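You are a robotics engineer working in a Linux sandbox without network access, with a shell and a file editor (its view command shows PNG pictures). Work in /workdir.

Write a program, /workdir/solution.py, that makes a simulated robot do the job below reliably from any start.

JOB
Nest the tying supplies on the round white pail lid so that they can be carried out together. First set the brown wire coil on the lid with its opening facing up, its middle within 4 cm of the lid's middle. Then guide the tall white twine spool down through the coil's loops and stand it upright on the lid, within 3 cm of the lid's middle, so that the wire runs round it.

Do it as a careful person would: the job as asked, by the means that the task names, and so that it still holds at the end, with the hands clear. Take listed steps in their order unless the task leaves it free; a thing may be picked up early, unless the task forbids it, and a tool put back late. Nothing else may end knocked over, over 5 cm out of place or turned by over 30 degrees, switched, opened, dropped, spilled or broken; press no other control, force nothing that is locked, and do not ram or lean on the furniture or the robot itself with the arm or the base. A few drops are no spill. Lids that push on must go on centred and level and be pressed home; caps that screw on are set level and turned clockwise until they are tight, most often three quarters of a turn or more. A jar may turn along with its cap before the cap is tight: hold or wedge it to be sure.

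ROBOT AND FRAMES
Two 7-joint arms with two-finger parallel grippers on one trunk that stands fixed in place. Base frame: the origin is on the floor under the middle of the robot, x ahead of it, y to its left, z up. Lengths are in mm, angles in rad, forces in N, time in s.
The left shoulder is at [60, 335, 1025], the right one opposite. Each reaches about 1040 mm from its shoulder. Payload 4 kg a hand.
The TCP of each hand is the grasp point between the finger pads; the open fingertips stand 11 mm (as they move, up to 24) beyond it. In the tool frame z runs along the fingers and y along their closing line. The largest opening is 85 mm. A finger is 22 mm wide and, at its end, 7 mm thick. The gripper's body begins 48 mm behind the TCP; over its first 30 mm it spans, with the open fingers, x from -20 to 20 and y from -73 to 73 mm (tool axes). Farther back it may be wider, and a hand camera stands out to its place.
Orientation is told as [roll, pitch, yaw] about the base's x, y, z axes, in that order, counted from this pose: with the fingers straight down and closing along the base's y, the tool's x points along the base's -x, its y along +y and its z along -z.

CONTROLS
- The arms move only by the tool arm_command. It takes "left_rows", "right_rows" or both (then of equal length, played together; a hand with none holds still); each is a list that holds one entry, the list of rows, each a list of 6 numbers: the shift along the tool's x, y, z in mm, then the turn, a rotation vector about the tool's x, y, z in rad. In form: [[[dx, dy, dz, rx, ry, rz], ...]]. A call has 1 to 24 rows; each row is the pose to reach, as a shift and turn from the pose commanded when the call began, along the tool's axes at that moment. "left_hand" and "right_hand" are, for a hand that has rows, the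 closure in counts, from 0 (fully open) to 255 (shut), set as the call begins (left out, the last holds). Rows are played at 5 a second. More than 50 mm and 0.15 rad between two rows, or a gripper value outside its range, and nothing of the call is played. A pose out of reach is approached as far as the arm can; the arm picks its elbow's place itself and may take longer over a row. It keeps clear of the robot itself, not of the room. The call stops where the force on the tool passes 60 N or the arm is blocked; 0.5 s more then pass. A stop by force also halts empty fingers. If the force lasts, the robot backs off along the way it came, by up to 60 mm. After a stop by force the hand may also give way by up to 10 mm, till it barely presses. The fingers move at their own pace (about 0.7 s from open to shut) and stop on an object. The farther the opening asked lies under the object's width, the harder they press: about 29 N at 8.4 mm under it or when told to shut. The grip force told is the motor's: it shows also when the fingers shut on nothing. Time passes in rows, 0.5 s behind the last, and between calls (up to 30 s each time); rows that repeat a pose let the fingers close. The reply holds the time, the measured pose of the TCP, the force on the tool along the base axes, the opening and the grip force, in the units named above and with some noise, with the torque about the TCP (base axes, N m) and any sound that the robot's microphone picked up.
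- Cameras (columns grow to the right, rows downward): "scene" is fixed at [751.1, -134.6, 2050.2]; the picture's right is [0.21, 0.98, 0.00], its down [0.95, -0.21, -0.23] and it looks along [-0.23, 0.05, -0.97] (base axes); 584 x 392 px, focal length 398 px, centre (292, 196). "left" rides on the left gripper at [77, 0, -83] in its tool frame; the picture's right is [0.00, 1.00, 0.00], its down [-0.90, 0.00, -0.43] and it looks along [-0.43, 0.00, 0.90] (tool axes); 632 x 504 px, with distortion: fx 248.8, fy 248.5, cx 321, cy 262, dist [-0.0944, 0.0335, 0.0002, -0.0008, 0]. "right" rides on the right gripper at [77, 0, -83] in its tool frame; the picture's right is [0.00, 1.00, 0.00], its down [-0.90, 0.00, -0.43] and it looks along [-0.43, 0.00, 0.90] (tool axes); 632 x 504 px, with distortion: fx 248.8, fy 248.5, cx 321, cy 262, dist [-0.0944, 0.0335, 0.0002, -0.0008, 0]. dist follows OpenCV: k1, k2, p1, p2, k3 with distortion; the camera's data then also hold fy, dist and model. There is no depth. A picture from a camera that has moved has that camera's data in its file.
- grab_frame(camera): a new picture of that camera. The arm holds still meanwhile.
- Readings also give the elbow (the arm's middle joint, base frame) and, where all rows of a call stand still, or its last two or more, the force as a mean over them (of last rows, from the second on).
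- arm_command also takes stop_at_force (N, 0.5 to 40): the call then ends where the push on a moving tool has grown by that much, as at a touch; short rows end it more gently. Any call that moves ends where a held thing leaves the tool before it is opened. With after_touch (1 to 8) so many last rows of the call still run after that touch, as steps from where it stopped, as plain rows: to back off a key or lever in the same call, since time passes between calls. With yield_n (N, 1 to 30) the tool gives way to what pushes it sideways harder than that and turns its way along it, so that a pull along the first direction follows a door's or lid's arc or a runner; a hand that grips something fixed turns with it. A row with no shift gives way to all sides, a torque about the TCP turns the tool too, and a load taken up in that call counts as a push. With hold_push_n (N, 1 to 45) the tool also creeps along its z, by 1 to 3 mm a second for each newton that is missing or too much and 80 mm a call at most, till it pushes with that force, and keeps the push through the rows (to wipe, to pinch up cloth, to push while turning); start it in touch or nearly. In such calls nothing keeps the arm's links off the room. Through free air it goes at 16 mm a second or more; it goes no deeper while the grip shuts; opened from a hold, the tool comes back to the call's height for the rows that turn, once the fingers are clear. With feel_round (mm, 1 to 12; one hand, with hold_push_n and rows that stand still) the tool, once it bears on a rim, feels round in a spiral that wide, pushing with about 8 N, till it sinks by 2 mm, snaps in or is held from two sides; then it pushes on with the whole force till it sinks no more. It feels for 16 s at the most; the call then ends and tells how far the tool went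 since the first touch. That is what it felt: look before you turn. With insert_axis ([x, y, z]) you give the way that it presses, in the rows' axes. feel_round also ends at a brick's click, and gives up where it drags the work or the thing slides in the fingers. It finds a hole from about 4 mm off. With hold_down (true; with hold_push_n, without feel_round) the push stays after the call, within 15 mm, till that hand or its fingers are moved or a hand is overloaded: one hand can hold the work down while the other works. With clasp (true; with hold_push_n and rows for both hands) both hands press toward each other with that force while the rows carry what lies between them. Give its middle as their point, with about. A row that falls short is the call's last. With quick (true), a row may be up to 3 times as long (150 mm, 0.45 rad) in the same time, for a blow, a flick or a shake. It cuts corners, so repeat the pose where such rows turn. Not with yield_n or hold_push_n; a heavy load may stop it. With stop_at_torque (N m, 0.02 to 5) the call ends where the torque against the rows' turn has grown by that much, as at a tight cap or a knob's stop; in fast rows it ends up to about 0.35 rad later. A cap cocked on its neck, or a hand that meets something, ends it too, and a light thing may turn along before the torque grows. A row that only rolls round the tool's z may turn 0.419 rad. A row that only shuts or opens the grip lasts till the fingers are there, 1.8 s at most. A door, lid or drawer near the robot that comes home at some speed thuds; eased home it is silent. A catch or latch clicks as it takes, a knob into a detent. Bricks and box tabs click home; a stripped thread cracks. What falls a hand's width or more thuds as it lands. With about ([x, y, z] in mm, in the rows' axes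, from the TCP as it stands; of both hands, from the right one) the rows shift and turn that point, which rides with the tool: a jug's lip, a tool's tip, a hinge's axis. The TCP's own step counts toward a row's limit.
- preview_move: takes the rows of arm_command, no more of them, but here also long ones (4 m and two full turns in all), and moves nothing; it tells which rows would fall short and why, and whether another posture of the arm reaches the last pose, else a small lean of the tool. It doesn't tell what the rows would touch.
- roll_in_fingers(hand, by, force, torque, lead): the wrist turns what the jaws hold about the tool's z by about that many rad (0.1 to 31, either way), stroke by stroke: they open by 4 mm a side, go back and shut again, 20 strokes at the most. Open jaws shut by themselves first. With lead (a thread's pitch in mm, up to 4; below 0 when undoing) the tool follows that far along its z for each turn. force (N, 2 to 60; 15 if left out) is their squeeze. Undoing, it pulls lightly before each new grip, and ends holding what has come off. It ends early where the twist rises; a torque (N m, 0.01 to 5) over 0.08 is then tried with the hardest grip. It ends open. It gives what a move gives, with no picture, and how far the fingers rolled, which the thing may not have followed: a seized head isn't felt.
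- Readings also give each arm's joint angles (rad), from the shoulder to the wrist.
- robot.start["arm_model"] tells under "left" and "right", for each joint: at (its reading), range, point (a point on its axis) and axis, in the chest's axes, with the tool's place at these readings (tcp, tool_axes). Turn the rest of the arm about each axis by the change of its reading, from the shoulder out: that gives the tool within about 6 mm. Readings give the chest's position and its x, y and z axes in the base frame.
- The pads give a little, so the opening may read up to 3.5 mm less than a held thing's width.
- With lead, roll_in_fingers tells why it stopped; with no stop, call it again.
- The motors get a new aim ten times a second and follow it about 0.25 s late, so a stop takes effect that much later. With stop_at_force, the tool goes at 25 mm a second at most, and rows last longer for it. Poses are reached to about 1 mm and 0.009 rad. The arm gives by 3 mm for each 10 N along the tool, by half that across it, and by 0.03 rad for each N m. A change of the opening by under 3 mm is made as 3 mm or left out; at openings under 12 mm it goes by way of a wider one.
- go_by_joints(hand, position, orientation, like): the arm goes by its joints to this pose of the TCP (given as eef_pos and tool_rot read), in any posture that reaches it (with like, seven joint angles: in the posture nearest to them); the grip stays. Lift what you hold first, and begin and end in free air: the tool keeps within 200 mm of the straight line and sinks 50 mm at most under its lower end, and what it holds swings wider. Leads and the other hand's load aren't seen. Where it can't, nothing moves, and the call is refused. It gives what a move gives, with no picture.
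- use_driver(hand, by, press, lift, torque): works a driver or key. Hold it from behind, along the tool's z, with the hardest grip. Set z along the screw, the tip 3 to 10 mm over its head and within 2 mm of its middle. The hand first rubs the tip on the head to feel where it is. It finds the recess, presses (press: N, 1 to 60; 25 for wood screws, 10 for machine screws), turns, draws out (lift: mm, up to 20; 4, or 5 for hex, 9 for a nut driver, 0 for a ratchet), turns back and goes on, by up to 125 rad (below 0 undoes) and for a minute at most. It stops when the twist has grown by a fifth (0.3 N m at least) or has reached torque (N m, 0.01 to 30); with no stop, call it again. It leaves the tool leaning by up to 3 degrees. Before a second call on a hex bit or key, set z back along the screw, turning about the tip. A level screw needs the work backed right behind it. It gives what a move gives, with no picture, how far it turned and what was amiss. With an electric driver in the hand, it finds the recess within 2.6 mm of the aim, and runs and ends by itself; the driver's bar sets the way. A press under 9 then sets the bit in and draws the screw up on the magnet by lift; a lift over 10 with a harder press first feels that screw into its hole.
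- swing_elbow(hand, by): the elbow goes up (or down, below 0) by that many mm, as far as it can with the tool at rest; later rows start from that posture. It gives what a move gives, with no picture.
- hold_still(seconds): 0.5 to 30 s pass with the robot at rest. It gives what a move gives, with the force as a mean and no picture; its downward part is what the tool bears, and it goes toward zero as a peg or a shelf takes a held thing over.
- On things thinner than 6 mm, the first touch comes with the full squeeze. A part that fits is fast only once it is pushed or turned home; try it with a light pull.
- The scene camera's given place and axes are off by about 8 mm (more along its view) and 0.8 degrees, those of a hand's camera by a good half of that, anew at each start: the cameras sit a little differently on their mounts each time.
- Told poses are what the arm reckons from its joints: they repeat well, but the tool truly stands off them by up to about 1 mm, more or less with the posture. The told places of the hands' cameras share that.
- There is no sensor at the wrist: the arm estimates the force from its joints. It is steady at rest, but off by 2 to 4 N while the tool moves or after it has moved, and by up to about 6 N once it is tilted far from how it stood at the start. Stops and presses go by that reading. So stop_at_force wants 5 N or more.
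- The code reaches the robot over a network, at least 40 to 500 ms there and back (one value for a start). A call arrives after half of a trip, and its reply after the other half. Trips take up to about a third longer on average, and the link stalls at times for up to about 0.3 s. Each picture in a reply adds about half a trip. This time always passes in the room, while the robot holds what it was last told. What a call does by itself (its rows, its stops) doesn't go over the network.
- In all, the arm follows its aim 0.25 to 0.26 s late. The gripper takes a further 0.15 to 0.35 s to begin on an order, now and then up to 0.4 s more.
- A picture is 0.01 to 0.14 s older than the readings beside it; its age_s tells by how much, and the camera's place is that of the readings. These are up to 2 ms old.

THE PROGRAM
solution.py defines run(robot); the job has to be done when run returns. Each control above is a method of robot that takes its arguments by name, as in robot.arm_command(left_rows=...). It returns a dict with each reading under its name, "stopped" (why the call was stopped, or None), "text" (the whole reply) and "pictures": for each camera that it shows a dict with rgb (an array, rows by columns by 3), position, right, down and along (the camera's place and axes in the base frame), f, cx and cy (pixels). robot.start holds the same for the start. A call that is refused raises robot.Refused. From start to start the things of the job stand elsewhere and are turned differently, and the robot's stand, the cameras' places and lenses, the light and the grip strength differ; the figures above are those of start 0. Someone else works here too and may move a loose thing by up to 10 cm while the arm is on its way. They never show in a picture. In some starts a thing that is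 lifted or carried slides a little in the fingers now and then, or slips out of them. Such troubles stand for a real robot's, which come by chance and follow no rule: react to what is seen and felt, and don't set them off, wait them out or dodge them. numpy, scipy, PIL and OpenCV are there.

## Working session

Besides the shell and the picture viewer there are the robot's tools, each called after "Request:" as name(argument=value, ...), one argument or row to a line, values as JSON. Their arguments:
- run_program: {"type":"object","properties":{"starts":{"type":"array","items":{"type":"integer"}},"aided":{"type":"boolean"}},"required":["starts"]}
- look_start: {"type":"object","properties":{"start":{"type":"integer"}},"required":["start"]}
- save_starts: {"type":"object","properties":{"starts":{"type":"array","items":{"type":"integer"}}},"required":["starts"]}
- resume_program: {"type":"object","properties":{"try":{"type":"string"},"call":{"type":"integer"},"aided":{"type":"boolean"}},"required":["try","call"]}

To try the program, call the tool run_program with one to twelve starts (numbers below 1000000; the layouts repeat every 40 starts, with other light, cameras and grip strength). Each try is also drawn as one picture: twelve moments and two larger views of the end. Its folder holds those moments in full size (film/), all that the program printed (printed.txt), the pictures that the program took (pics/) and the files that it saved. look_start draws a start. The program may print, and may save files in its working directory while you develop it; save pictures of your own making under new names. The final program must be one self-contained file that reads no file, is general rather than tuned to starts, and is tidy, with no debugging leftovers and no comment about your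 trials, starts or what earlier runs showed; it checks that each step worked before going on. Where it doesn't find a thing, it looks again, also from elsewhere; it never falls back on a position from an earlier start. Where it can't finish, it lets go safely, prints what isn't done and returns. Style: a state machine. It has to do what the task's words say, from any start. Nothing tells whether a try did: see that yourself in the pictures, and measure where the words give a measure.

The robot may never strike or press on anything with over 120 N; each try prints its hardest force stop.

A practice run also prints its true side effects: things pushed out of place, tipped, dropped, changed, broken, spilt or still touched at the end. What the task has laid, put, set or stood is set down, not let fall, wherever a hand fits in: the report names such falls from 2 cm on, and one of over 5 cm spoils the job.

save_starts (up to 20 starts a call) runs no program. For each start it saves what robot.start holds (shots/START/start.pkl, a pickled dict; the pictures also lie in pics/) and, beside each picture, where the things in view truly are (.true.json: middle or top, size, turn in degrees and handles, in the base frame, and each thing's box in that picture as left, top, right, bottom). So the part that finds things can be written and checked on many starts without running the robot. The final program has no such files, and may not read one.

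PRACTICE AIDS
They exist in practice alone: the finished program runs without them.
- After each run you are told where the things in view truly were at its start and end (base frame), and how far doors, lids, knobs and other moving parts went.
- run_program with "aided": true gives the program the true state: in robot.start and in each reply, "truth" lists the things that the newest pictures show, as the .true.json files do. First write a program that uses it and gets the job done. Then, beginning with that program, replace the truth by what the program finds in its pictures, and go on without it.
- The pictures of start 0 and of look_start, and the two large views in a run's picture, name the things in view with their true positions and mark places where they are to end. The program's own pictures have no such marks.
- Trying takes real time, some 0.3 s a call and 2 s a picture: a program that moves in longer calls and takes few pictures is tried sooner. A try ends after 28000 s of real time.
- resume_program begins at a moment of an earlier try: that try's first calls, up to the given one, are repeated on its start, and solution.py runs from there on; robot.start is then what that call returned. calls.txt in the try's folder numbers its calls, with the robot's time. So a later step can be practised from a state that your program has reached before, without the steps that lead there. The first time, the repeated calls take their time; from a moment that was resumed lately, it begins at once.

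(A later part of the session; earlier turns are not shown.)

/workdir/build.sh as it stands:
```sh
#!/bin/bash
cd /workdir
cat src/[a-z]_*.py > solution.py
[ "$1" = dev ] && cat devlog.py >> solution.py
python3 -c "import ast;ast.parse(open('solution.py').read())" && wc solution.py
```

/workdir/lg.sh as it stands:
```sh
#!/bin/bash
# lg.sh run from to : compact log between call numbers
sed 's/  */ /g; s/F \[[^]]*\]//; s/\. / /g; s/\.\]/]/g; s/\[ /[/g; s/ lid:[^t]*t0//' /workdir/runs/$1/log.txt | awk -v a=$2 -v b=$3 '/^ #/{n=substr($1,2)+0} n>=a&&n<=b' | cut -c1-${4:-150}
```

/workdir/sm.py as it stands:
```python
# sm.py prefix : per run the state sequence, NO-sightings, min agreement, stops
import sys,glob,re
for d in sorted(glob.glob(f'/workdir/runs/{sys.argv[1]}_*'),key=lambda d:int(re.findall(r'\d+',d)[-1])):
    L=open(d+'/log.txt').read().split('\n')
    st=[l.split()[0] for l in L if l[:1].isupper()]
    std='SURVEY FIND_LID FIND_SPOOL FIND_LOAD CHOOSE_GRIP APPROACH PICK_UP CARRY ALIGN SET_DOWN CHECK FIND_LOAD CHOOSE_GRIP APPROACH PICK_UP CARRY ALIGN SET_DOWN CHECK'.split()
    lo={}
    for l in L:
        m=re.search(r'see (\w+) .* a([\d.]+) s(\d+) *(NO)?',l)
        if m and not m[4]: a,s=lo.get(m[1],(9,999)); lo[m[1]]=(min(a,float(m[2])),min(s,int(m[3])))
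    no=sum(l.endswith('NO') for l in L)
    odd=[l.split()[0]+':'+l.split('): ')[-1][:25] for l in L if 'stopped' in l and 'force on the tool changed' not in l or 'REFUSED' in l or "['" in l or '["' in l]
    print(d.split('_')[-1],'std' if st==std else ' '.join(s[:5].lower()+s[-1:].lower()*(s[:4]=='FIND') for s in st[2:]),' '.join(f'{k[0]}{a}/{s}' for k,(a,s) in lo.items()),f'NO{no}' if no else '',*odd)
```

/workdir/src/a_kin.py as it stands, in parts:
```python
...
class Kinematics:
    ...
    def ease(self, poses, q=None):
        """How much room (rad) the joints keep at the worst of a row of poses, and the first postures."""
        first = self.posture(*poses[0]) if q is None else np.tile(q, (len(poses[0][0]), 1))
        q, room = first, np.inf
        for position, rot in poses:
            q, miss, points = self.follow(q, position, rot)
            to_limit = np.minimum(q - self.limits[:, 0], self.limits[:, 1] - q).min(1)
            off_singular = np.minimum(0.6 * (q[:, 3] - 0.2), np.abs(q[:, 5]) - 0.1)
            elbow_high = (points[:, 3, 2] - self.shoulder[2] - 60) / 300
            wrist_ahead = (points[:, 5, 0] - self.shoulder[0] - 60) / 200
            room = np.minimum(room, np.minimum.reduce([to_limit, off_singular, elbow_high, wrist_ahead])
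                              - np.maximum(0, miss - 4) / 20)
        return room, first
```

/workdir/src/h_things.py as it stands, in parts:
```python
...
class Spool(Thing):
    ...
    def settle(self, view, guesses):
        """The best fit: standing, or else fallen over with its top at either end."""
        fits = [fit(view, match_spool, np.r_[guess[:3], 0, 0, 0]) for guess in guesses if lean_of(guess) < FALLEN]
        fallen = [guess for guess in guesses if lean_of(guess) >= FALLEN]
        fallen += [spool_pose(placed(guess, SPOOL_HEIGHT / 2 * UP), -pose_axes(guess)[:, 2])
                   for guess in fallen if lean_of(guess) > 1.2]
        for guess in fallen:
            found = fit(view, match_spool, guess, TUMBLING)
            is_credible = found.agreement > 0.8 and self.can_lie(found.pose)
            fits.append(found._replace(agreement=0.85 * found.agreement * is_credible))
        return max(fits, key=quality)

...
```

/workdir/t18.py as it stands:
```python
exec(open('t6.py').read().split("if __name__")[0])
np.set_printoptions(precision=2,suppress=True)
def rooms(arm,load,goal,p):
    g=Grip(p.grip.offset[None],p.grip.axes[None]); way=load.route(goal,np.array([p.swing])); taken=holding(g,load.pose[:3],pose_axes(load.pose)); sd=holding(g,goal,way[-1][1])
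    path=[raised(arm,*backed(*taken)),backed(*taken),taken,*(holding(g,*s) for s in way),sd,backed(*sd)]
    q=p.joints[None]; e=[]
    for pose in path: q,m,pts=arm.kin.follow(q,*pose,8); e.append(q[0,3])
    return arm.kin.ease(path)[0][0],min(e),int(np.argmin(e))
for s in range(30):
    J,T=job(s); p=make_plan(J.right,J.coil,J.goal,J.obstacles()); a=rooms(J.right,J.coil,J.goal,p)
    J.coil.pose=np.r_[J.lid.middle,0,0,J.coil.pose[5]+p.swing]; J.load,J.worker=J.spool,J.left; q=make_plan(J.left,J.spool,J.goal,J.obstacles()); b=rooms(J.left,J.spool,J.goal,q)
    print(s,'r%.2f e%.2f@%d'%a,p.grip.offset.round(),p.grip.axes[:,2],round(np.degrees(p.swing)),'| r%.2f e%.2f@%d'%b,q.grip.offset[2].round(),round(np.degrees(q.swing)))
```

```bash
cd /workdir && sed -i 's/found.agreement > 0.8 and self.can_lie/found.agreement > 0.72 and self.can_lie/' src/h_things.py && sed -i 's/0.6 \* (q\[:, 3\] - 0.2)/0.65 * (q[:, 3] - 0.2)/' src/a_kin.py && python3 t18.py > /tmp/p_new.txt; diff <(sed 's/r[0-9.]* //g' /tmp/p_old.txt) <(sed 's/r[0-9.]* //g' /tmp/p_new.txt); grep -h "plan" runs/0[12]*/log.txt | grep -E "\[ *-?1[0-9][0-9]" | cut -c1-120 | sort | uniq -c; grep -lE "plan \(array\(\[ *-?13[0-9]" runs/*/log.txt
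```

```text
2c2
< 1 e0.64@9 [ -1. -81.  47.] [ 0.26 -0.15 -0.95] 105 | e1.05@9 132.0 0
---
> 1 e0.78@9 [ -1. -81.  47.] [ 0.26 -0.15 -0.95] 90 | e0.91@9 132.0 0
4c4
< 3 e0.57@11 [104. -50.  57.] [ 0.47  0.13 -0.87] 0 | e1.14@11 127.0 -30
---
> 3 e0.76@9 [-133.    5.   75.] [-0.22  0.44 -0.87] -15 | e1.56@11 113.0 -60
9c9
< 8 e0.65@11 [ -1. -81.  47.] [ 0.13 -0.15 -0.98] 0 | e1.16@9 132.0 0
---
> 8 e1.01@11 [ -1. -81.  47.] [ 0.26 -0.15 -0.95] 0 | e1.16@9 132.0 0
13c13
< 12 e0.70@11 [  1. -81.  47.] [-0.13 -0.15 -0.98] 60 | e1.47@9 127.0 -30
---
> 12 e1.05@11 [  1. -81.  47.] [-0.26 -0.15 -0.95] 60 | e1.47@9 127.0 -30
20,21c20,21
< 19 e1.15@11 [ -0. -81.  47.] [-0.   -0.15 -0.99] -75 | e0.68@11 127.0 -45
< 20 e0.58@11 [-59. -73.  50.] [-0.01 -0.16 -0.99] -45 | e0.99@11 132.0 0
---
> 19 e1.15@11 [ -0. -81.  47.] [-0.   -0.15 -0.99] -75 | e0.82@11 132.0 -15
> 20 e0.54@11 [ -1. -81.  47.] [ 0.13 -0.15 -0.98] -45 | e0.99@11 132.0 0
      1       plan (array([-129. ,   -2.5,   92.5]), array([-0.2,  0.7, -0.6]), -30, array([ 1.1, -0.2,  0.1,  2.1,  0.9,  1. , 
      2       plan (array([104.1, -50.1,  57.4]), array([ 0.5,  0.1, -0.9]), 0, array([-0.2,  0.4,  0.1,  1.1,  0.2,  1.2, -0.1]
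      2       plan (array([104.1, -50.1,  57.4]), array([ 0.5,  0.1, -0.9]), 0, array([-0.2,  0.8,  0.1,  1. ,  0.2,  0.9, -0.1]
      1       plan (array([132. ,   4.1,  81. ]), array([ 0.2,  0.3, -0.9]), -15, array([-0.4,  0.4, -0. ,  1.6, -0.1,  0.8,  0.
      1       plan (array([132. ,   4.1,  81. ]), array([ 0.2,  0.3, -0.9]), -15, array([-0.5,  0.1, -0. ,  1.5, -0.1,  1.2,  0.
runs/014_start15/log.txt
```

```bash
cd /workdir && sed -n 80,200p devlog.py; cat faults.py; ./build.sh dev
```

```text
def run(robot):
    _LOG["f"] = open("log.txt", "w")
    if not _LOG.get("patched"):
        _patch()
        _LOG["patched"] = True
    Job(_Proxy(robot)).run()


_FAULTS = {}
_run = run


def run(robot):
    """dev only: faults made by the harness, keyed by the coil's true x"""
    key = [int(t["centre"][0]) for t in robot.start.get("truth", []) if t["name"] == "wire coil"]
    fault = _FAULTS.get(key[0]) if key else None
    if fault:
        kind, *arg = fault
        done = []
        if kind == "drop":
            name, offset, speed, tip = (*arg, (0, 0, 0))[:4]
            al = Job.align

            def align(self):
                if self.load.name == name and not done:
                    done.append(1)
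                    h = self.worker
                    o = np.array(offset, float)
                    v = np.array(speed, float)
                    h.shift((o - 3 * v) * [1, 1, 0])
                    h.shift(o * UP)
                    h.move([(h.position, Rotation.from_rotvec(tip).as_matrix() @ h.rot)])
                    h.command(h.rows([(h.position + v * k, h.rot) for k in range(1, 5)]), 0 if name == "spool" else 100)
                    h.shift(50 * UP)
                    h.grip(255)
                    _log("      FAULT", fault)
                return al(self)
            Job.align = align
        if kind == "drop" and len(arg) == 5:
            mp = make_plan

            def blocked(arm, load, *a):
                if load.name == "coil" and done:
                    done.append(2)
                return None if done == [1] and load.name == "spool" else mp(arm, load, *a)
            globals()["make_plan"] = blocked
        if kind == "askew":
            pu = Job.pick_up

            def pick_up(self):
                if self.load.name == "coil" and not done:
                    done.append(1)
                    h = self.worker
                    h.move([(h.position, h.rot @ Rotation.from_rotvec(arg[0]).as_matrix())], step=10)
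                    _log("      FAULT", fault)
                return pu(self)
            Job.pick_up = pick_up
        if kind == "moved":
            cg = Job.choose_grip

            def choose_grip(self):
                for name, when, offset in arg:
                    if self.load.name == when and (name, when) not in done:
                        done.append((name, when))
                        t = getattr(self, name)
                        t.pose = t.pose + np.r_[offset[:2], 0, 0, 0, offset[2]]
                        _log("      FAULT", name, offset)
                return cg(self)
            Job.choose_grip = choose_grip
    _run(robot)
import sys,json
def setf(d):
    out={}
    for s,f in d.items():
        T={t['name']:t for t in json.load(open(f'/workdir/shots/{s%40}/pics/000_scene.true.json'))['things']}
        out[int(T['wire coil']['centre'][0])]=f
    open('/workdir/solution.py','a').write(f"\n_FAULTS.update({out!r})\n")
 1454  8145 68118 solution.py
```

Request:
run_program(
  starts=[60,61,62,63,64,65,66,67,68,69,83,92],
)

```text
start 60: the program ran to its end; ended at 130 s after 53 calls; force stops 0; side effects: none; picture: runs/023_start60/film.png
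truly, at the start (base frame, mm): wire coil middle [608.0, -494.0, 933.0], turned 120.0 degrees; pail lid middle [612.0, 32.0, 872.0], turned 57.0 degrees; twine spool middle [641.0, 487.0, 947.0], turned -39.0 degrees; lye beaker middle [802.0, -92.0, 895.0], turned -93.0 degrees; glass stirring rod middle [754.0, 278.0, 864.0], turned 179.0 degrees; magnetic stir bar middle [818.0, -183.0, 864.0], turned -103.0 degrees
truly, at the end (base frame, mm): wire coil middle [612.0, 35.0, 957.0], turned 61.0 degrees; pail lid middle [612.0, 32.0, 872.0], turned 57.0 degrees; twine spool middle [610.0, 25.0, 971.0], turned -42.0 degrees; glass stirring rod middle [754.0, 278.0, 864.0], turned 179.0 degrees; tag roll middle [806.0, 429.0, 885.0], turned 177.0 degrees; lye beaker middle [802.0, -92.0, 895.0], turned -93.0 degrees; magnetic stir bar middle [818.0, -183.0, 864.0], turned -103.0 degrees; fuel beaker middle [821.0, 108.0, 908.0], turned -93.0 degrees; methanol beaker middle [887.0, -196.0, 908.0], turned -93.0 degrees
truly, parts that move: burette stopcock turns from 0 (shut) to 90 (open) degrees: -0 at the start, -0 to -0 on the way, -0 at the end; tube spinner switch turns from 0 (shut) to 70 (open) degrees: 0 at the start, 0 to 0 on the way, 0 at the end; stirrer hotplate stir switch turns from 0 (shut) to 70 (open) degrees: 0 at the start, 0 to 0 on the way, 0 at the end; stirrer hotplate heat dial turns from 0 (shut) to 140 (open) degrees: 0 at the start, 0 to 0 on the way, 0 at the end; flow cup cock turns from 0 (shut) to 90 (open) degrees: -0 at the start, -0 to -0 on the way, -0 at the end; label printer print key slides from 0 (shut) to 5 (open) mm: -0 at the start, -0 to -0 on the way, -0 at the end; acidity meter switch slides from 0 (shut) to 12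 (open) mm: -0 at the start, -0 to -0 on the way, -0 at the end; bench scale tare key slides from 0 (shut) to 5 (open) mm: -0 at the start, -0 to -0 on the way, -0 at the end
Done: the coil lies on the lid and the spool stands inside it.

start 61: the program ran to its end; ended at 121 s after 50 calls; force stops 0; side effects: none; picture: runs/023_start61/film.png
truly, at the start (base frame, mm): wire coil middle [716.0, -439.0, 933.0], turned 39.0 degrees; pail lid middle [638.0, -8.0, 872.0], turned -2.0 degrees; twine spool middle [673.0, 477.0, 947.0], turned 103.0 degrees
truly, at the end (base frame, mm): wire coil middle [639.0, -5.0, 957.0], turned 69.0 degrees; pail lid middle [638.0, -8.0, 872.0], turned -2.0 degrees; twine spool middle [640.0, -12.0, 971.0], turned 103.0 degrees; glass stirring rod middle [805.0, 278.0, 864.0], turned -177.0 degrees; tag roll middle [847.0, 431.0, 885.0], turned -179.0 degrees; fuel beaker middle [884.0, 112.0, 908.0], turned -89.0 degrees
truly, parts that move: tube spinner switch turns from 0 (shut) to 70 (open) degrees: 0 at the start, 0 to 0 on the way, 0 at the end; stirrer hotplate stir switch turns from 0 (shut) to 70 (open) degrees: 0 at the start, 0 to 0 on the way, 0 at the end; stirrer hotplate heat dial turns from 0 (shut) to 140 (open) degrees: 0 at the start, 0 to 0 on the way, 0 at the end; flow cup cock turns from 0 (shut) to 90 (open) degrees: -0 at the start, -0 to -0 on the way, -0 at the end; acidity meter switch slides from 0 (shut) to 12 (open) mm: -0 at the start, -0 to -0 on the way, -0 at the end; bench scale tare key slides from 0 (shut) to 5 (open) mm: -0 at the start, -0 to -0 on the way, -0 at the end; label printer print key slides from 0 (shut) to 5 (open) mm: -0 at the start, -0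 to -0 on the way, -0 at the end
Done: the coil lies on the lid and the spool stands inside it.

start 62: the program ran to its end; ended at 137 s after 54 calls; force stops 0; side effects: none; picture: runs/023_start62/film.png
truly, at the start (base frame, mm): wire coil middle [540.0, -410.0, 933.0], turned -123.0 degrees; pail lid middle [494.0, -45.0, 872.0], turned 177.0 degrees; twine spool middle [535.0, 404.0, 947.0], turned 53.0 degrees; glass stirring rod middle [643.0, 256.0, 864.0], turned 180.0 degrees; fuel beaker middle [711.0, 85.0, 908.0], turned -92.0 degrees; lye beaker middle [692.0, -114.0, 895.0], turned -92.0 degrees; magnetic stir bar middle [709.0, -205.0, 864.0], turned -102.0 degrees; tag roll middle [694.0, 406.0, 885.0], turned 178.0 degrees; methanol beaker middle [778.0, -218.0, 908.0], turned -92.0 degrees; catch beaker middle [815.0, 171.0, 908.0], turned -92.0 degrees; oil beaker middle [796.0, -28.0, 908.0], turned -92.0 degrees
truly, at the end (base frame, mm): wire coil middle [495.0, -44.0, 957.0], turned -107.0 degrees; pail lid middle [494.0, -45.0, 872.0], turned 177.0 degrees; twine spool middle [496.0, -52.0, 971.0], turned 42.0 degrees; glass stirring rod middle [643.0, 256.0, 864.0], turned 180.0 degrees; fuel beaker middle [711.0, 85.0, 908.0], turned -92.0 degrees; tag roll middle [694.0, 406.0, 885.0], turned 178.0 degrees; magnetic stir bar middle [709.0, -205.0, 864.0], turned -102.0 degrees; lye beaker middle [692.0, -114.0, 895.0], turned -92.0 degrees
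truly, parts that move: stirrer hotplate heat dial turns from 0 (shut) to 140 (open) degrees: 0 at the start, 0 to 0 on the way, 0 at the end; acidity meter switch slides from 0 (shut) to 12 (open) mm: -0 at the start, -0 to -0 on the way, -0 at the end; bench scale tare key slides from 0 (shut) to 5 (open) mm: -0 at the start, -0 to -0 on the way, -0 at the end; label printer print key slides from 0 (shut) to 5 (open) mm: -0 at the start, -0 to -0 on the way, -0 at the end; flow cup cock turns from 0 (shut) to 90 (open) degrees: -0 at the start, -0 to -0 on the way, -0 at the end; stirrer hotplate stir switch turns from 0 (shut) to 70 (open) degrees: 0 at the start, 0 to 0 on the way, 0 at the end
Done: the coil lies on the lid and the spool stands inside it.

start 63: the program ran to its end; ended at 160 s after 73 calls; force stops 0; side effects: none; picture: runs/023_start63/film.png
truly, at the start (base frame, mm): wire coil middle [422.0, -299.0, 933.0], turned -152.0 degrees; pail lid middle [449.0, 28.0, 872.0], turned -93.0 degrees; twine spool middle [561.0, 307.0, 947.0], turned 88.0 degrees; lye beaker middle [661.0, -172.0, 895.0], turned -96.0 degrees; magnetic stir bar middle [671.0, -264.0, 864.0], turned -106.0 degrees; fuel beaker middle [693.0, 26.0, 908.0], turned -96.0 degrees; methanol beaker middle [739.0, -282.0, 908.0], turned -96.0 degrees; oil beaker middle [770.0, -94.0, 908.0], turned -96.0 degrees; glass stirring rod middle [637.0, 200.0, 864.0], turned 176.0 degrees
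truly, at the end (base frame, mm): wire coil middle [447.0, 30.0, 956.0], turned -107.0 degrees; pail lid middle [449.0, 28.0, 872.0], turned -93.0 degrees; twine spool middle [446.0, 22.0, 971.0], turned 78.0 degrees; lye beaker middle [661.0, -172.0, 895.0], turned -96.0 degrees; glass stirring rod middle [637.0, 200.0, 864.0], turned 176.0 degrees; magnetic stir bar middle [671.0, -264.0, 864.0], turned -106.0 degrees; tag roll middle [699.0, 347.0, 885.0], turned 174.0 degrees
truly, parts that move: acidity meter switch slides from 0 (shut) to 12 (open) mm: -0 at the start, -0 to -0 on the way, -0 at the end; bench scale tare key slides from 0 (shut) to 5 (open) mm: -0 at the start, -0 to -0 on the way, -0 at the end; label printer print key slides from 0 (shut) to 5 (open) mm: -0 at the start, -0 to -0 on the way, -0 at the end
Done: the coil lies on the lid and the spool stands inside it.

start 64: the program ran to its end; ended at 151 s after 50 calls; force stops 0; side effects: none; picture: runs/023_start64/film.png
truly, at the start (base frame, mm): wire coil middle [481.0, -183.0, 933.0], turned -83.0 degrees; pail lid middle [414.0, 135.0, 872.0], turned -87.0 degrees; twine spool middle [455.0, 593.0, 947.0], turned 164.0 degrees; tag roll middle [621.0, 493.0, 885.0], turned -175.0 degrees; glass stirring rod middle [589.0, 337.0, 864.0], turned -173.0 degrees; acidity meter switch middle [605.0, 670.0, 886.0], slid to -0.0 (shut 0.0, open 12.0); lye beaker middle [685.0, -24.0, 895.0], turned -85.0 degrees; fuel beaker middle [678.0, 176.0, 908.0], turned -85.0 degrees; acidity meter middle [599.0, 740.0, 871.0], turned -175.0 degrees; catch beaker middle [770.0, 275.0, 908.0], turned -85.0 degrees; magnetic stir bar middle [713.0, -112.0, 864.0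], turned -95.0 degrees
truly, at the end (base frame, mm): wire coil middle [412.0, 137.0, 956.0], turned -83.0 degrees; pail lid middle [414.0, 135.0, 872.0], turned -87.0 degrees; twine spool middle [413.0, 130.0, 971.0], turned 161.0 degrees; glass stirring rod middle [589.0, 337.0, 864.0], turned -173.0 degrees; tag roll middle [621.0, 493.0, 885.0], turned -175.0 degrees
truly, parts that move: acidity meter switch slides from 0 (shut) to 12 (open) mm: -0 at the start, -0 to -0 on the way, -0 at the end; bench scale tare key slides from 0 (shut) to 5 (open) mm: -0 at the start, -0 to -0 on the way, -0 at the end; label printer print key slides from 0 (shut) to 5 (open) mm: -0 at the start, -0 to -0 on the way, -0 at the end
Done: the coil lies on the lid and the spool stands inside it.

start 65: the program ran to its end; ended at 124 s after 51 calls; force stops 0; side effects: none; picture: runs/023_start65/film.png
truly, at the start (base frame, mm): wire coil middle [489.0, -423.0, 933.0], turned -96.0 degrees; pail lid middle [497.0, 31.0, 872.0], turned -118.0 degrees; twine spool middle [489.0, 251.0, 947.0], turned -74.0 degrees; lye beaker middle [710.0, -144.0, 895.0], turned -97.0 degrees; magnetic stir bar middle [719.0, -236.0, 864.0], turned -107.0 degrees
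truly, at the end (base frame, mm): wire coil middle [497.0, 33.0, 957.0], turned -113.0 degrees; pail lid middle [497.0, 31.0, 872.0], turned -118.0 degrees; twine spool middle [500.0, 25.0, 971.0], turned -74.0 degrees; glass stirring rod middle [689.0, 229.0, 864.0], turned 175.0 degrees; lye beaker middle [710.0, -144.0, 895.0], turned -97.0 degrees; magnetic stir bar middle [719.0, -236.0, 864.0], turned -107.0 degrees; tag roll middle [752.0, 375.0, 885.0], turned 173.0 degrees
truly, parts that move: acidity meter switch slides from 0 (shut) to 12 (open) mm: -0 at the start, -0 to -0 on the way, -0 at the end
Done: the coil lies on the lid and the spool stands inside it.

start 66: the program ran to its end; ended at 128 s after 51 calls; force stops 0; side effects: none; picture: runs/023_start66/film.png
truly, at the start (base frame, mm): wire coil middle [568.0, -422.0, 933.0], turned 63.0 degrees; pail lid middle [468.0, 46.0, 872.0], turned 30.0 degrees; twine spool middle [479.0, 366.0, 947.0], turned -36.0 degrees; glass stirring rod middle [624.0, 303.0, 864.0], turned -172.0 degrees; fuel beaker middle [716.0, 144.0, 908.0], turned -84.0 degrees
truly, at the end (base frame, mm): wire coil middle [467.0, 49.0, 957.0], turned 78.0 degrees; pail lid middle [468.0, 46.0, 872.0], turned 30.0 degrees; twine spool middle [467.0, 39.0, 971.0], turned -36.0 degrees; glass stirring rod middle [624.0, 303.0, 864.0], turned -172.0 degrees; tag roll middle [654.0, 459.0, 885.0], turned -174.0 degrees
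truly, parts that move: burette stopcock turns from 0 (shut) to 90 (open) degrees: -0 at the start, -0 to -0 on the way, -0 at the end; tube spinner switch turns from 0 (shut) to 70 (open) degrees: 0 at the start, 0 to 0 on the way, 0 at the end; stirrer hotplate stir switch turns from 0 (shut) to 70 (open) degrees: 0 at the start, 0 to 0 on the way, 0 at the end; stirrer hotplate heat dial turns from 0 (shut) to 140 (open) degrees: 0 at the start, 0 to 0 on the way, 0 at the end; flow cup cock turns from 0 (shut) to 90 (open) degrees: -0 at the start, -0 to -0 on the way, -0 at the end; acidity meter switch slides from 0 (shut) to 12 (open) mm: -0 at the start, -0 to -0 on the way, -0 at the end; bench scale tare key slides from 0 (shut) to 5 (open) mm: -0 at the start, -0 to -0 on the way, -0 at the end; label printer print key slides from 0 (shut) to 5 (open) mm: -0 at the start, -0 to -0 on the way, -0 at the end
Done: the coil lies on the lid and the spool stands inside it.

start 67: the program ran to its end; ended at 162 s after 67 calls; force stops 0; side effects: none; picture: runs/023_start67/film.png
truly, at the start (base frame, mm): wire coil middle [457.0, -443.0, 933.0], turned -69.0 degrees; pail lid middle [414.0, -34.0, 872.0], turned 26.0 degrees; twine spool middle [360.0, 240.0, 947.0], turned 174.0 degrees; glass stirring rod middle [606.0, 192.0, 864.0], turned 178.0 degrees; fuel beaker middle [670.0, 20.0, 908.0], turned -94.0 degrees; lye beaker middle [648.0, -179.0, 895.0], turned -94.0 degrees
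truly, at the end (base frame, mm): wire coil middle [413.0, -31.0, 957.0], turned -68.0 degrees; pail lid middle [414.0, -34.0, 872.0], turned 26.0 degrees; twine spool middle [416.0, -41.0, 971.0], turned -156.0 degrees; glass stirring rod middle [606.0, 192.0, 864.0], turned 178.0 degrees; lye beaker middle [648.0, -179.0, 895.0], turned -94.0 degrees; tag roll middle [661.0, 341.0, 885.0], turned 176.0 degrees; magnetic stir bar middle [662.0, -270.0, 864.0], turned -104.0 degrees
truly, parts that move: stirrer hotplate heat dial turns from 0 (shut) to 140 (open) degrees: 0 at the start, 0 to 0 on the way, 0 at the end; stirrer hotplate stir switch turns from 0 (shut) to 70 (open) degrees: 0 at the start, 0 to 0 on the way, 0 at the end; burette stopcock turns from 0 (shut) to 90 (open) degrees: -0 at the start, -0 to -0 on the way, -0 at the end; tube spinner lid turns from 0 (shut) to 100 (open) degrees: -0 at the start, -0 to -0 on the way, -0 at the end; tube spinner switch turns from 0 (shut) to 70 (open) degrees: 0 at the start, 0 to 0 on the way, 0 at the end; label printer print key slides from 0 (shut) to 5 (open) mm: -0 at the start, -0 to -0 on the way, -0 at the end; acidity meter switch slides from 0 (shut) to 12 (open) mm: -0 at the start, -0 to -0 on the way, -0 at the end
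Done: the coil lies on the lid and the spool stands inside it.

start 68: the program ran to its end; ended at 128 s after 52 calls; force stops 0; side effects: none; picture: runs/023_start68/film.png
truly, at the start (base frame, mm): wire coil middle [488.0, -416.0, 933.0], turned 95.0 degrees; pail lid middle [492.0, -110.0, 872.0], turned 78.0 degrees; twine spool middle [541.0, 501.0, 947.0], turned -61.0 degrees; lye beaker middle [713.0, -37.0, 895.0], turned -88.0 degrees; magnetic stir bar middle [736.0, -126.0, 864.0], turned -98.0 degrees; methanol beaker middle [806.0, -133.0, 908.0], turned -88.0 degrees; fuel beaker middle [715.0, 164.0, 908.0], turned -88.0 degrees; glass stirring rod middle [634.0, 328.0, 864.0], turned -176.0 degrees
truly, at the end (base frame, mm): wire coil middle [491.0, -105.0, 956.0], turned 95.0 degrees; pail lid middle [492.0, -110.0, 872.0], turned 78.0 degrees; twine spool middle [495.0, -110.0, 971.0], turned -128.0 degrees; glass stirring rod middle [634.0, 328.0, 864.0], turned -176.0 degrees; fuel beaker middle [715.0, 164.0, 908.0], turned -88.0 degrees
truly, parts that move: tube spinner switch turns from 0 (shut) to 70 (open) degrees: 0 at the start, 0 to 0 on the way, 0 at the end; stirrer hotplate heat dial turns from 0 (shut) to 140 (open) degrees: 0 at the start, 0 to 0 on the way, 0 at the end; stirrer hotplate stir switch turns from 0 (shut) to 70 (open) degrees: 0 at the start, 0 to 0 on the way, 0 at the end; acidity meter switch slides from 0 (shut) to 12 (open) mm: -0 at the start, -0 to -0 on the way, -0 at the end; bench scale tare key slides from 0 (shut) to 5 (open) mm: -0 at the start, -0 to -0 on the way, -0 at the end; label printer print key slides from 0 (shut) to 5 (open) mm: -0 at the start,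 -0 to -0 on the way, -0 at the end; flow cup cock turns from 0 (shut) to 90 (open) degrees: -0 at the start, -0 to -0 on the way, -0 at the end
Done: the coil lies on the lid and the spool stands inside it.

start 69: the program ran to its end; ended at 252 s after 88 calls; force stops 0; side effects: none; picture: runs/023_start69/film.png
truly, at the start (base frame, mm): wire coil middle [500.0, -424.0, 933.0], turned 88.0 degrees; pail lid middle [418.0, 74.0, 872.0], turned 38.0 degrees; twine spool middle [390.0, 465.0, 947.0], turned 177.0 degrees; glass stirring rod middle [585.0, 303.0, 864.0], turned -174.0 degrees; lye beaker middle [672.0, -60.0, 895.0], turned -86.0 degrees
truly, at the end (base frame, mm): wire coil middle [420.0, 80.0, 957.0], turned 89.0 degrees; pail lid middle [419.0, 74.0, 872.0], turned 38.0 degrees; twine spool middle [418.0, 72.0, 972.0], turned 150.0 degrees; glass stirring rod middle [585.0, 303.0, 864.0], turned -174.0 degrees; tag roll middle [620.0, 458.0, 885.0], turned -176.0 degrees
truly, parts that move: stirrer hotplate heat dial turns from 0 (shut) to 140 (open) degrees: 0 at the start, 0 to 0 on the way, 0 at the end; tube spinner switch turns from 0 (shut) to 70 (open) degrees: 0 at the start, 0 to 0 on the way, 0 at the end; stirrer hotplate stir switch turns from 0 (shut) to 70 (open) degrees: 0 at the start, 0 to 0 on the way, 0 at the end; flow cup cock turns from 0 (shut) to 90 (open) degrees: -0 at the start, -0 to -0 on the way, -0 at the end; label printer print key slides from 0 (shut) to 5 (open) mm: -0 at the start, -0 to -0 on the way, -0 at the end; acidity meter switch slides from 0 (shut) to 12 (open) mm: -0 at the start, -0 to -0 on the way, -0 at the end; bench scale tare key slides from 0 (shut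) to 5 (open) mm: -0 at the start, -0 to -0 on the way, -0 at the end
Done: the coil lies on the lid and the spool stands inside it.

start 83: the program ran to its end; ended at 138 s after 56 calls; force stops 0; side effects: none; picture: runs/023_start83/film.png
truly, at the start (base frame, mm): wire coil middle [738.0, -463.0, 933.0], turned -55.0 degrees; pail lid middle [711.0, 45.0, 872.0], turned -159.0 degrees; twine spool middle [636.0, 476.0, 947.0], turned -113.0 degrees
truly, at the end (base frame, mm): wire coil middle [710.0, 48.0, 957.0], turned -72.0 degrees; pail lid middle [711.0, 45.0, 872.0], turned -159.0 degrees; twine spool middle [715.0, 42.0, 971.0], turned -173.0 degrees; glass stirring rod middle [820.0, 308.0, 864.0], turned -176.0 degrees; tag roll middle [859.0, 463.0, 885.0], turned -178.0 degrees; fuel beaker middle [903.0, 144.0, 908.0], turned -88.0 degrees; lye beaker middle [901.0, -56.0, 895.0], turned -88.0 degrees; magnetic stir bar middle [925.0, -145.0, 864.0], turned -98.0 degrees
truly, parts that move: label printer print key slides from 0 (shut) to 5 (open) mm: -0 at the start, -0 to -0 on the way, -0 at the end; acidity meter switch slides from 0 (shut) to 12 (open) mm: -0 at the start, -0 to -0 on the way, -0 at the end; bench scale tare key slides from 0 (shut) to 5 (open) mm: -0 at the start, -0 to -0 on the way, -0 at the end; stirrer hotplate stir switch turns from 0 (shut) to 70 (open) degrees: 0 at the start, 0 to 0 on the way, 0 at the end; flow cup cock turns from 0 (shut) to 90 (open) degrees: -0 at the start, -0 to -0 on the way, -0 at the end; stirrer hotplate heat dial turns from 0 (shut) to 140 (open) degrees: 0 at the start, 0 to 0 on the way, 0 at the end
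Done: the coil lies on the lid and the spool stands inside it.

start 92: the program ran to its end; ended at 133 s after 52 calls; force stops 0; side effects: none; picture: runs/023_start92/film.png
truly, at the start (base frame, mm): wire coil middle [505.0, -466.0, 933.0], turned -177.0 degrees; pail lid middle [472.0, 193.0, 872.0], turned 56.0 degrees; twine spool middle [470.0, 405.0, 947.0], turned -97.0 degrees; lye beaker middle [702.0, -158.0, 895.0], turned -91.0 degrees; fuel beaker middle [715.0, 42.0, 908.0], turned -91.0 degrees; magnetic stir bar middle [721.0, -248.0, 864.0], turned -101.0 degrees; oil beaker middle [804.0, -69.0, 908.0], turned -91.0 degrees; glass stirring rod middle [643.0, 211.0, 864.0], turned -179.0 degrees; methanol beaker middle [791.0, -259.0, 908.0], turned -91.0 degrees; tag roll middle [690.0, 363.0, 885.0], turned 179.0 degrees
truly, at the end (base frame, mm): wire coil middle [471.0, 197.0, 956.0], turned -117.0 degrees; pail lid middle [472.0, 193.0, 872.0], turned 56.0 degrees; twine spool middle [473.0, 188.0, 971.0], turned -127.0 degrees; acidity meter switch middle [693.0, 541.0, 886.0], slid to -0.0 (shut 0.0, open 12.0); lye beaker middle [702.0, -158.0, 895.0], turned -91.0 degrees; tag roll middle [690.0, 363.0, 885.0], turned 179.0 degrees; acidity meter middle [694.0, 611.0, 871.0], turned 179.0 degrees; fuel beaker middle [715.0, 42.0, 908.0], turned -91.0 degrees
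truly, parts that move: acidity meter switch slides from 0 (shut) to 12 (open) mm: -0 at the start, -0 to -0 on the way, -0 at the end; stirrer hotplate heat dial turns from 0 (shut) to 140 (open) degrees: 0 at the start, 0 to 0 on the way, 0 at the end; bench scale tare key slides from 0 (shut) to 5 (open) mm: -0 at the start, -0 to -0 on the way, -0 at the end
Done: the coil lies on the lid and the spool stands inside it.
```

```bash
cd /workdir && python3 sm.py 023; grep -c "out of reach" runs/023*/log.txt; for s in 63 67 69; do echo == $s; grep -E "^[A-Z]" runs/023_start$s/log.txt | tr '\n' ';'; echo; done
```

```text
start60 std l0.85/52 s0.67/60 c0.93/69 
start61 std l0.98/51 s0.73/48 c0.95/59 
start62 std l0.92/52 s0.66/59 c0.85/69 
start63 find_l find_d choos appro pick_ carry align set_d check find_d choos appro pick_ carry recov check find_d choos appro pick_ carry align set_d check l0.82/45 s0.77/59 c0.85/44 
start64 std l0.83/47 s0.81/60 c0.86/50 
start65 std l0.86/48 s0.88/59 c0.89/59 
start66 std l0.92/53 s0.86/54 c0.92/62 
start67 std l0.89/52 s0.75/56 c0.86/62 NO9
start68 std l0.92/53 s0.77/60 c0.94/58 
start69 find_l find_d choos appro pick_ carry align set_d check find_d choos appro pick_ recov check find_d choos appro pick_ recov check find_d choos appro pick_ carry align set_d check l0.87/46 s0.73/50 c0.86/56 NO4
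start83 std l0.94/35 s0.76/67 c0.9/31 NO1
start92 std l0.95/42 s0.79/57 c0.97/57 
runs/023_start60/log.txt:0
runs/023_start61/log.txt:0
runs/023_start62/log.txt:0
runs/023_start63/log.txt:0
runs/023_start64/log.txt:0
runs/023_start65/log.txt:0
runs/023_start66/log.txt:0
runs/023_start67/log.txt:0
runs/023_start68/log.txt:0
runs/023_start69/log.txt:0
runs/023_start83/log.txt:0
runs/023_start92/log.txt:0
== 63
SURVEY coil right;FIND_LID coil right;FIND_SPOOL coil right;FIND_LOAD coil right;CHOOSE_GRIP coil right;APPROACH coil right;PICK_UP coil right;CARRY coil right;ALIGN coil right;SET_DOWN coil right;CHECK coil right;FIND_LOAD spool right;CHOOSE_GRIP spool right;APPROACH spool left;PICK_UP spool left;CARRY spool left;RECOVER spool left;CHECK spool left;FIND_LOAD spool left;CHOOSE_GRIP spool left;APPROACH spool left;PICK_UP spool left;CARRY spool left;ALIGN spool left;SET_DOWN spool left;CHECK spool left;
== 67
SURVEY coil right;FIND_LID coil right;FIND_SPOOL coil right;FIND_LOAD coil right;CHOOSE_GRIP coil right;APPROACH coil right;PICK_UP coil right;CARRY coil right;ALIGN coil right;SET_DOWN coil right;CHECK coil right;FIND_LOAD spool right;CHOOSE_GRIP spool right;APPROACH spool left;PICK_UP spool left;CARRY spool left;ALIGN spool left;SET_DOWN spool left;CHECK spool left;
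== 69
SURVEY coil right;FIND_LID coil right;FIND_SPOOL coil right;FIND_LOAD coil right;CHOOSE_GRIP coil right;APPROACH coil right;PICK_UP coil right;CARRY coil right;ALIGN coil right;SET_DOWN coil right;CHECK coil right;FIND_LOAD spool right;CHOOSE_GRIP spool right;APPROACH spool left;PICK_UP spool left;RECOVER spool left;CHECK spool left;FIND_LOAD spool left;CHOOSE_GRIP spool left;APPROACH spool left;PICK_UP spool left;RECOVER spool left;CHECK spool left;FIND_LOAD spool left;CHOOSE_GRIP spool left;APPROACH spool left;PICK_UP spool left;CARRY spool left;ALIGN spool left;SET_DOWN spool left;CHECK spool left;
```

```bash
cd /workdir && ./lg.sh 023_start69 28 88 150
```

```text
 #28 look left
 see lid (419,78,860 l0 h0) a0.97 s66 
 see coil (421,81,884 l0 h89) a0.95 s147 
FIND_LOAD spool right
 #29 go_by left t96 [281.9 323.7 1125.6] w 85.3  
 #30 look left
 see spool (391,465,860 l0 h0) a0.87 s78 
CHOOSE_GRIP spool right
 plan (array([0 , 0 , 132.1]), array([0.4, -0.4, -0.9]), 15, array([-1.2, 0 , -0.2, 1.7, -0.5, 1.6, 1.8]))
APPROACH spool left
 #31 go_by left t110 [334.6 486.1 1149.7] w 85.3  
 #32 arm_c left t111 [349.5 508.3 1096.7] w 85.3  
 #33 look left
 see spool (390,466,860 l0 h0) a1.00 s90 
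 #34 arm_c left t114 [369.8 486.9 1043.9] w 85.3  
 #35 look left
 see spool (390,466,860 l0 h-0) a0.79 s71 
 #36 arm_c left t115 [368.5 487.7 1044.1] w 85.3  
 #37 arm_c left t119 [389.8 464.8 992.2] w 85.3  
PICK_UP spool left
 #38 arm_c left t121 [389.6 465.2 992.5] w 79.6  
 #39 arm_c left t123 [388.9 465.3 1021.2] w 76.2  
RECOVER spool left
 #40 arm_c left t124 [388.9 465.3 1021.2] w 76.2  
 #41 arm_c left t126 [388.8 465.3 1021.2] w 76.2  stopped in row 3 (left hand): the force on the tool changed by as much as w 
 #42 arm_c left t127 [388.9 465.3 1021.2] w 85.3  
 #43 arm_c left t130 [346.4 508.2 1124.9] w 85.3  
CHECK spool left
 #44 go_by left t132 [310.1 358.2 1126 ] w 85.3  
 #45 look right
 see lid (418,71,860 l0 h-0) a0.97 s61 
 see coil (420,80,884 l0 h89) a0.99 s150 
 #46 look right
 see lid (418,71,860 l0 h-0) a0.97 s62 
 see spool (387,460,860 l0 h-0) a0.95 s73 
 #47 look left
 see lid (419,79,860 l0 h-0) a0.94 s62 
 see spool (388,466,860 l0 h-0) a1.00 s16 NO
 see spool (257,443,904 l90 h0) a0.63 s43 NO
FIND_LOAD spool left
 #48 go_by left t147 [276.2 320.4 1125.3] w 85.3  
 #49 look left
 see spool (388,465,860 l0 h0) a0.89 s80 
CHOOSE_GRIP spool left
 plan (array([0 , 0 , 132.1]), array([0.4, -0.4, -0.9]), 15, array([-1.2, -0 , -0.2, 1.7, -0.5, 1.6, 1.8]))
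APPROACH spool left
 #50 go_by left t161 [331.1 484.9 1149.9] w 85.3  
 #51 arm_c left t162 [346.1 507.6 1095.4] w 85.3  
 #52 look left
 see spool (387,465,860 l0 h0) a1.00 s90 
 #53 arm_c left t165 [365.8 486.5 1044.6] w 85.3  
 #54 look left
 see spool (386,465,860 l0 h-0) a0.73 s66 
 #55 arm_c left t169 [386.1 465 992.2] w 85.3  
PICK_UP spool left
 #56 arm_c left t170 [385.9 465.1 992.4] w 79.2  
 #57 arm_c left t173 [385.8 465.1 1022.2] w 75.5  
RECOVER spool left
 #58 arm_c left t174 [385.8 465.1 1022.2] w 75.5  
 #59 arm_c left t176 [385.6 465.1 1022.2] w 75.5  stopped in row 2 (left hand): the force on the tool changed by as much as w 
 #60 arm_c left t178 [385.6 465.1 1022.2] w 85.3  
 #61 arm_c left t180 [342.8 507.3 1126.5] w 85.3  
CHECK spool left
 #62 go_by left t182 [310.1 358.4 1126.3] w 85.3  
 #63 look right
 see lid (418,71,860 l0 h-0) a0.97 s61 
 see coil (420,80,884 l0 h89) a0.98 s150 
 #64 look right
 see lid (418,71,860 l0 h-0) a0.98 s63 
 see spool (385,460,860 l0 h-0) a0.97 s76 
 #65 look left
 see lid (419,79,860 l0 h-0) a0.97 s63 
 see spool (387,466,860 l0 h-0) a1.00 s16 NO
 see spool (387,466,860 l0 h-0) a1.00 s16 NO
FIND_LOAD spool left
 #66 go_by left t197 [274.9 319.8 1125.8] w 85.3  
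 #67 look left
 see spool (386,464,860 l0 h0) a0.84 s76 
CHOOSE_GRIP spool left
 plan (array([0 , 0 , 132.1]), array([0.4, -0.4, -0.9]), 15, array([-1.2, -0 , -0.2, 1.7, -0.5, 1.6, 1.8]))
APPROACH spool left
 #68 go_by left t211 [330.3 484.7 1149.8] w 85.3  
 #69 arm_c left t213 [343.9 507.4 1095.7] w 85.3  
 #70 look left
 see spool (385,465,860 l0 h0) a1.00 s90 
 #71 arm_c left t215 [365.3 484.9 1044.3] w 85.3  
 #72 look left
 see spool (384,465,860 l0 h0) a0.79 s71 
 #73 arm_c left t217 [363.2 486.2 1044.8] w 85.3  
 #74 arm_c left t220 [383.7 464.9 992.6] w 85.3  
PICK_UP spool left
 #75 arm_c left t222 [383.7 464.7 992.6] w 79.2  
 #76 arm_c left t223 [384.1 465.1 1020.5] w 79.2  
CARRY spool left
 #77 look right
 see lid (418,71,860 l0 h-0) a0.95 s60 
 plan (array([0 , 0 , 132.1]), array([0.4, -0.4, -0.9]), -30, array([-0.8, 0.1, 0.1, 2 , -0.6, 1.2, 1.9]))
 #78 arm_c left t226 [398.5 304.3 1019.8] w 79.2  
 #79 arm_c left t229 [398.9 304.4 1201.6] w 79.2  
 #80 arm_c left t232 [418.2 70.5 1200.5] w 78.9  
ALIGN spool left
 #81 look right
 see lid (418,72,860 l0 h-0) a0.97 s62 
SET_DOWN spool left
 #82 arm_c left t240 [417.8 72.1 1043 ] w 78.9  
 #83 arm_c left t242 [417.7 72.3 1022 ] w 78.9  stopped in row 8 (left hand): the force on the tool changed by as much as w 
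 #84 arm_c left t244 [417.7 72.3 1022 ] w 85.3  
 #85 arm_c left t247 [402.5 130.4 1126.1] w 85.3  
CHECK spool left
 #86 go_by left t251 [309.5 351.8 1125.8] w 85.3  
 #87 look right
 see lid (418,71,860 l0 h-0) a0.96 s46 
 see coil (421,80,884 l0 h89) a0.99 s109 
 #88 look right
 see lid (418,71,860 l0 h-0) a0.96 s46 
 see spool (420,76,884 l0 h0) a0.94 s50 
```

```bash
cd /workdir && grep -E "#(3[7-9]|4[0-2]|5[5-9]|60|7[4-9]|8[0-4]) arm" runs/023_start69/log.txt | cut -c1-110; echo; grep -E "#(3[6-9]|4[0-8]) arm" runs/023_start63/log.txt | cut -c1-110; echo; ./lg.sh 023_start67 1 67 100 | grep -B3 -A2 "NO" | cut -c1-90
```

```text
    #37 arm_c left t119 [389.8 464.8 992.2] w 85.3 F [-1.3 -0.7  0.5]  
    #38 arm_c left t121 [389.6 465.2 992.5] w 79.6 F [-0.3  0.   0.3]  
    #39 arm_c left t123 [ 388.9  465.3 1021.2] w 76.2 F [-1.3 -1.3  0.8]  
    #40 arm_c left t124 [ 388.9  465.3 1021.2] w 76.2 F [-1.4 -1.3  0.9]  
    #41 arm_c left t126 [ 388.8  465.3 1021.2] w 76.2 F [-1.3 -1.1 -0.8] stopped in row 3 (left hand): the for
    #42 arm_c left t127 [ 388.9  465.3 1021.2] w 85.3 F [-1.1 -1.  -1.5]  
    #55 arm_c left t169 [386.1 465.  992.2] w 85.3 F [-1.5 -1.2  0.4]  
    #56 arm_c left t170 [385.9 465.1 992.4] w 79.2 F [-1.3 -1.9  0.1]  
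    #57 arm_c left t173 [ 385.8  465.1 1022.2] w 75.5 F [-0.9 -1.7  1.7]  
    #58 arm_c left t174 [ 385.8  465.1 1022.2] w 75.5 F [-1.  -1.7  1.8]  
    #59 arm_c left t176 [ 385.6  465.1 1022.2] w 75.5 F [-0.5 -1.5 -0.6] stopped in row 2 (left hand): the for
    #60 arm_c left t178 [ 385.6  465.1 1022.2] w 85.3 F [-0.4 -1.3 -1. ]  
    #74 arm_c left t220 [383.7 464.9 992.6] w 85.3 F [-1.1 -0.4  0.8]  
    #75 arm_c left t222 [383.7 464.7 992.6] w 79.2 F [-1.2 -0.4  0.9]  
    #76 arm_c left t223 [ 384.1  465.1 1020.5] w 79.2 F [ 0.1 -1.3 -3. ]  
    #78 arm_c left t226 [ 398.5  304.3 1019.8] w 79.2 F [-0.3 -0.2 -1.8]  
    #79 arm_c left t229 [ 398.9  304.4 1201.6] w 79.2 F [-0.2 -1.1 -3.6]  
    #80 arm_c left t232 [ 418.2   70.5 1200.5] w 78.9 F [-0.6 -1.2 -2. ]  
    #82 arm_c left t240 [ 417.8   72.1 1043. ] w 78.9 F [ 0.1 -1.2 -0.8]  
    #83 arm_c left t242 [ 417.7   72.3 1022. ] w 78.9 F [-0.6 -1.7  0.9] stopped in row 8 (left hand): the for
    #84 arm_c left t244 [ 417.7   72.3 1022. ] w 85.3 F [-0.4 -2.2  0.7]  

    #36 arm_c left t94 [559.7 307.5 991.1] w 85.2 F [-2.   1.4 -0.6]  
    #37 arm_c left t96 [559.8 307.9 991.4] w 80.0 F [-1.9  1.6 -0.4]  
    #38 arm_c left t97 [ 559.7  307.8 1019.9] w 80.0 F [-1.9  1.5 -3.6]  
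    #40 arm_c left t99 [ 530.9  237.5 1020.2] w 75.2 F [-2.4  0.3 -0.1]  
    #41 arm_c left t100 [ 530.9  237.6 1020.2] w 75.2 F [-2.6  0.3  0.1]  
    #42 arm_c left t101 [ 531.2  237.3 1020.2] w 75.2 F [-2.6  1.3  0.6] stopped in row 3 (left hand): the for
    #43 arm_c left t103 [ 531.2  237.3 1020.2] w 85.2 F [-2.6  1.  -0.1]  
    #44 arm_c left t105 [ 508.2  326.5 1097.4] w 85.2 F [-1.1 -0.4 -1.9]  
    #45 arm_c left t106 [ 484.6  313.  1149.9] w 85.2 F [-2.   1.8 -2.1]  

FIND_SPOOL coil right
 #3 go_by right t14 [639 -425.6 1133.5] w 85.2  
 #4 look right
 see spool (790,-465,860 l0 h-0) a0.33 s30 NO
 #5 go_by right t19 [665.7 -569.4 1133.8] w 85.2  
 #6 look right
 see spool (849,-509,860 l0 h0) a0.28 s25 NO
 #7 go_by right t24 [487.4 -350.1 1133.7] w 85.2  
 #8 look right
 see spool (727,-290,860 l0 h0) a0.41 s37 NO
 #9 go_by right t27 [503 -517.5 1133.6] w 85.2  
 #10 look right
 see spool (839,-472,860 l0 h-0) a0.19 s17 NO
 #11 go_by right t30 [497.5 -185.9 1134 ] w 85.2  
 #12 look right
 see spool (729,-281,860 l0 h0) a0.29 s26 NO
 #13 go_by right t33 [309.7 -348.6 1140.3] w 85.2  
 #14 look right
 see spool (302,-361,860 l0 h0) a0.22 s20 NO
 #15 go_by right t36 [320.5 -502 1125.6] w 85.2  
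 #16 look right
 see spool (664,-511,860 l0 h-0) a0.33 s19 NO
 #17 go_by right t40 [310.6 -201.5 1125.9] w 85.2  
 #18 look right
 see spool (297,-47,860 l0 h0) a0.38 s25 NO
 #19 go_by left t49 [497.7 186.6 1133.9] w 85.2  
 #20 look left
 see spool (788,100,860 l0 h-0) a0.27 s24 NO
 #21 go_by left t52 [310.6 201.9 1126 ] w 85.2  
 #22 look left
```

```bash
cd /workdir; ls runs/023_start67/pics | head -20; ls runs/023_start67/film; cat mont.py; python3 mont.py a.png 2 1 runs/023_start67/pics/000_scene.png $(ls runs/023_start67/pics/*right.png | sed -n 2,4p)
```

```text
000_left.json
000_left.png
000_right.json
000_right.png
000_scene.json
000_scene.png
003_left.json
003_left.png
006_right.json
006_right.png
008_right.json
008_right.png
011_right.json
011_right.png
014_right.json
014_right.png
016_right.json
016_right.png
019_right.json
019_right.png
00_0s.png
01_14s.png
02_27s.png
03_40s.png
04_56s.png
05_73s.png
06_84s.png
07_98s.png
08_117s.png
09_131s.png
10_149s.png
11_162s.png
import sys
from PIL import Image
out=sys.argv[1]; cols=int(sys.argv[2]); sc=float(sys.argv[3]); fs=sys.argv[4:]
ims=[Image.open(f).convert('RGB') for f in fs]
w=int(max(i.width for i in ims)*sc);h=int(max(i.height for i in ims)*sc)
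M=Image.new('RGB',(w*cols,h*((len(ims)+cols-1)//cols)))
for k,i in enumerate(ims):
    M.paste(i.resize((int(i.width*sc),int(i.height*sc)),Image.LANCZOS),((k%cols)*w,(k//cols)*h))
M.save(out)
```

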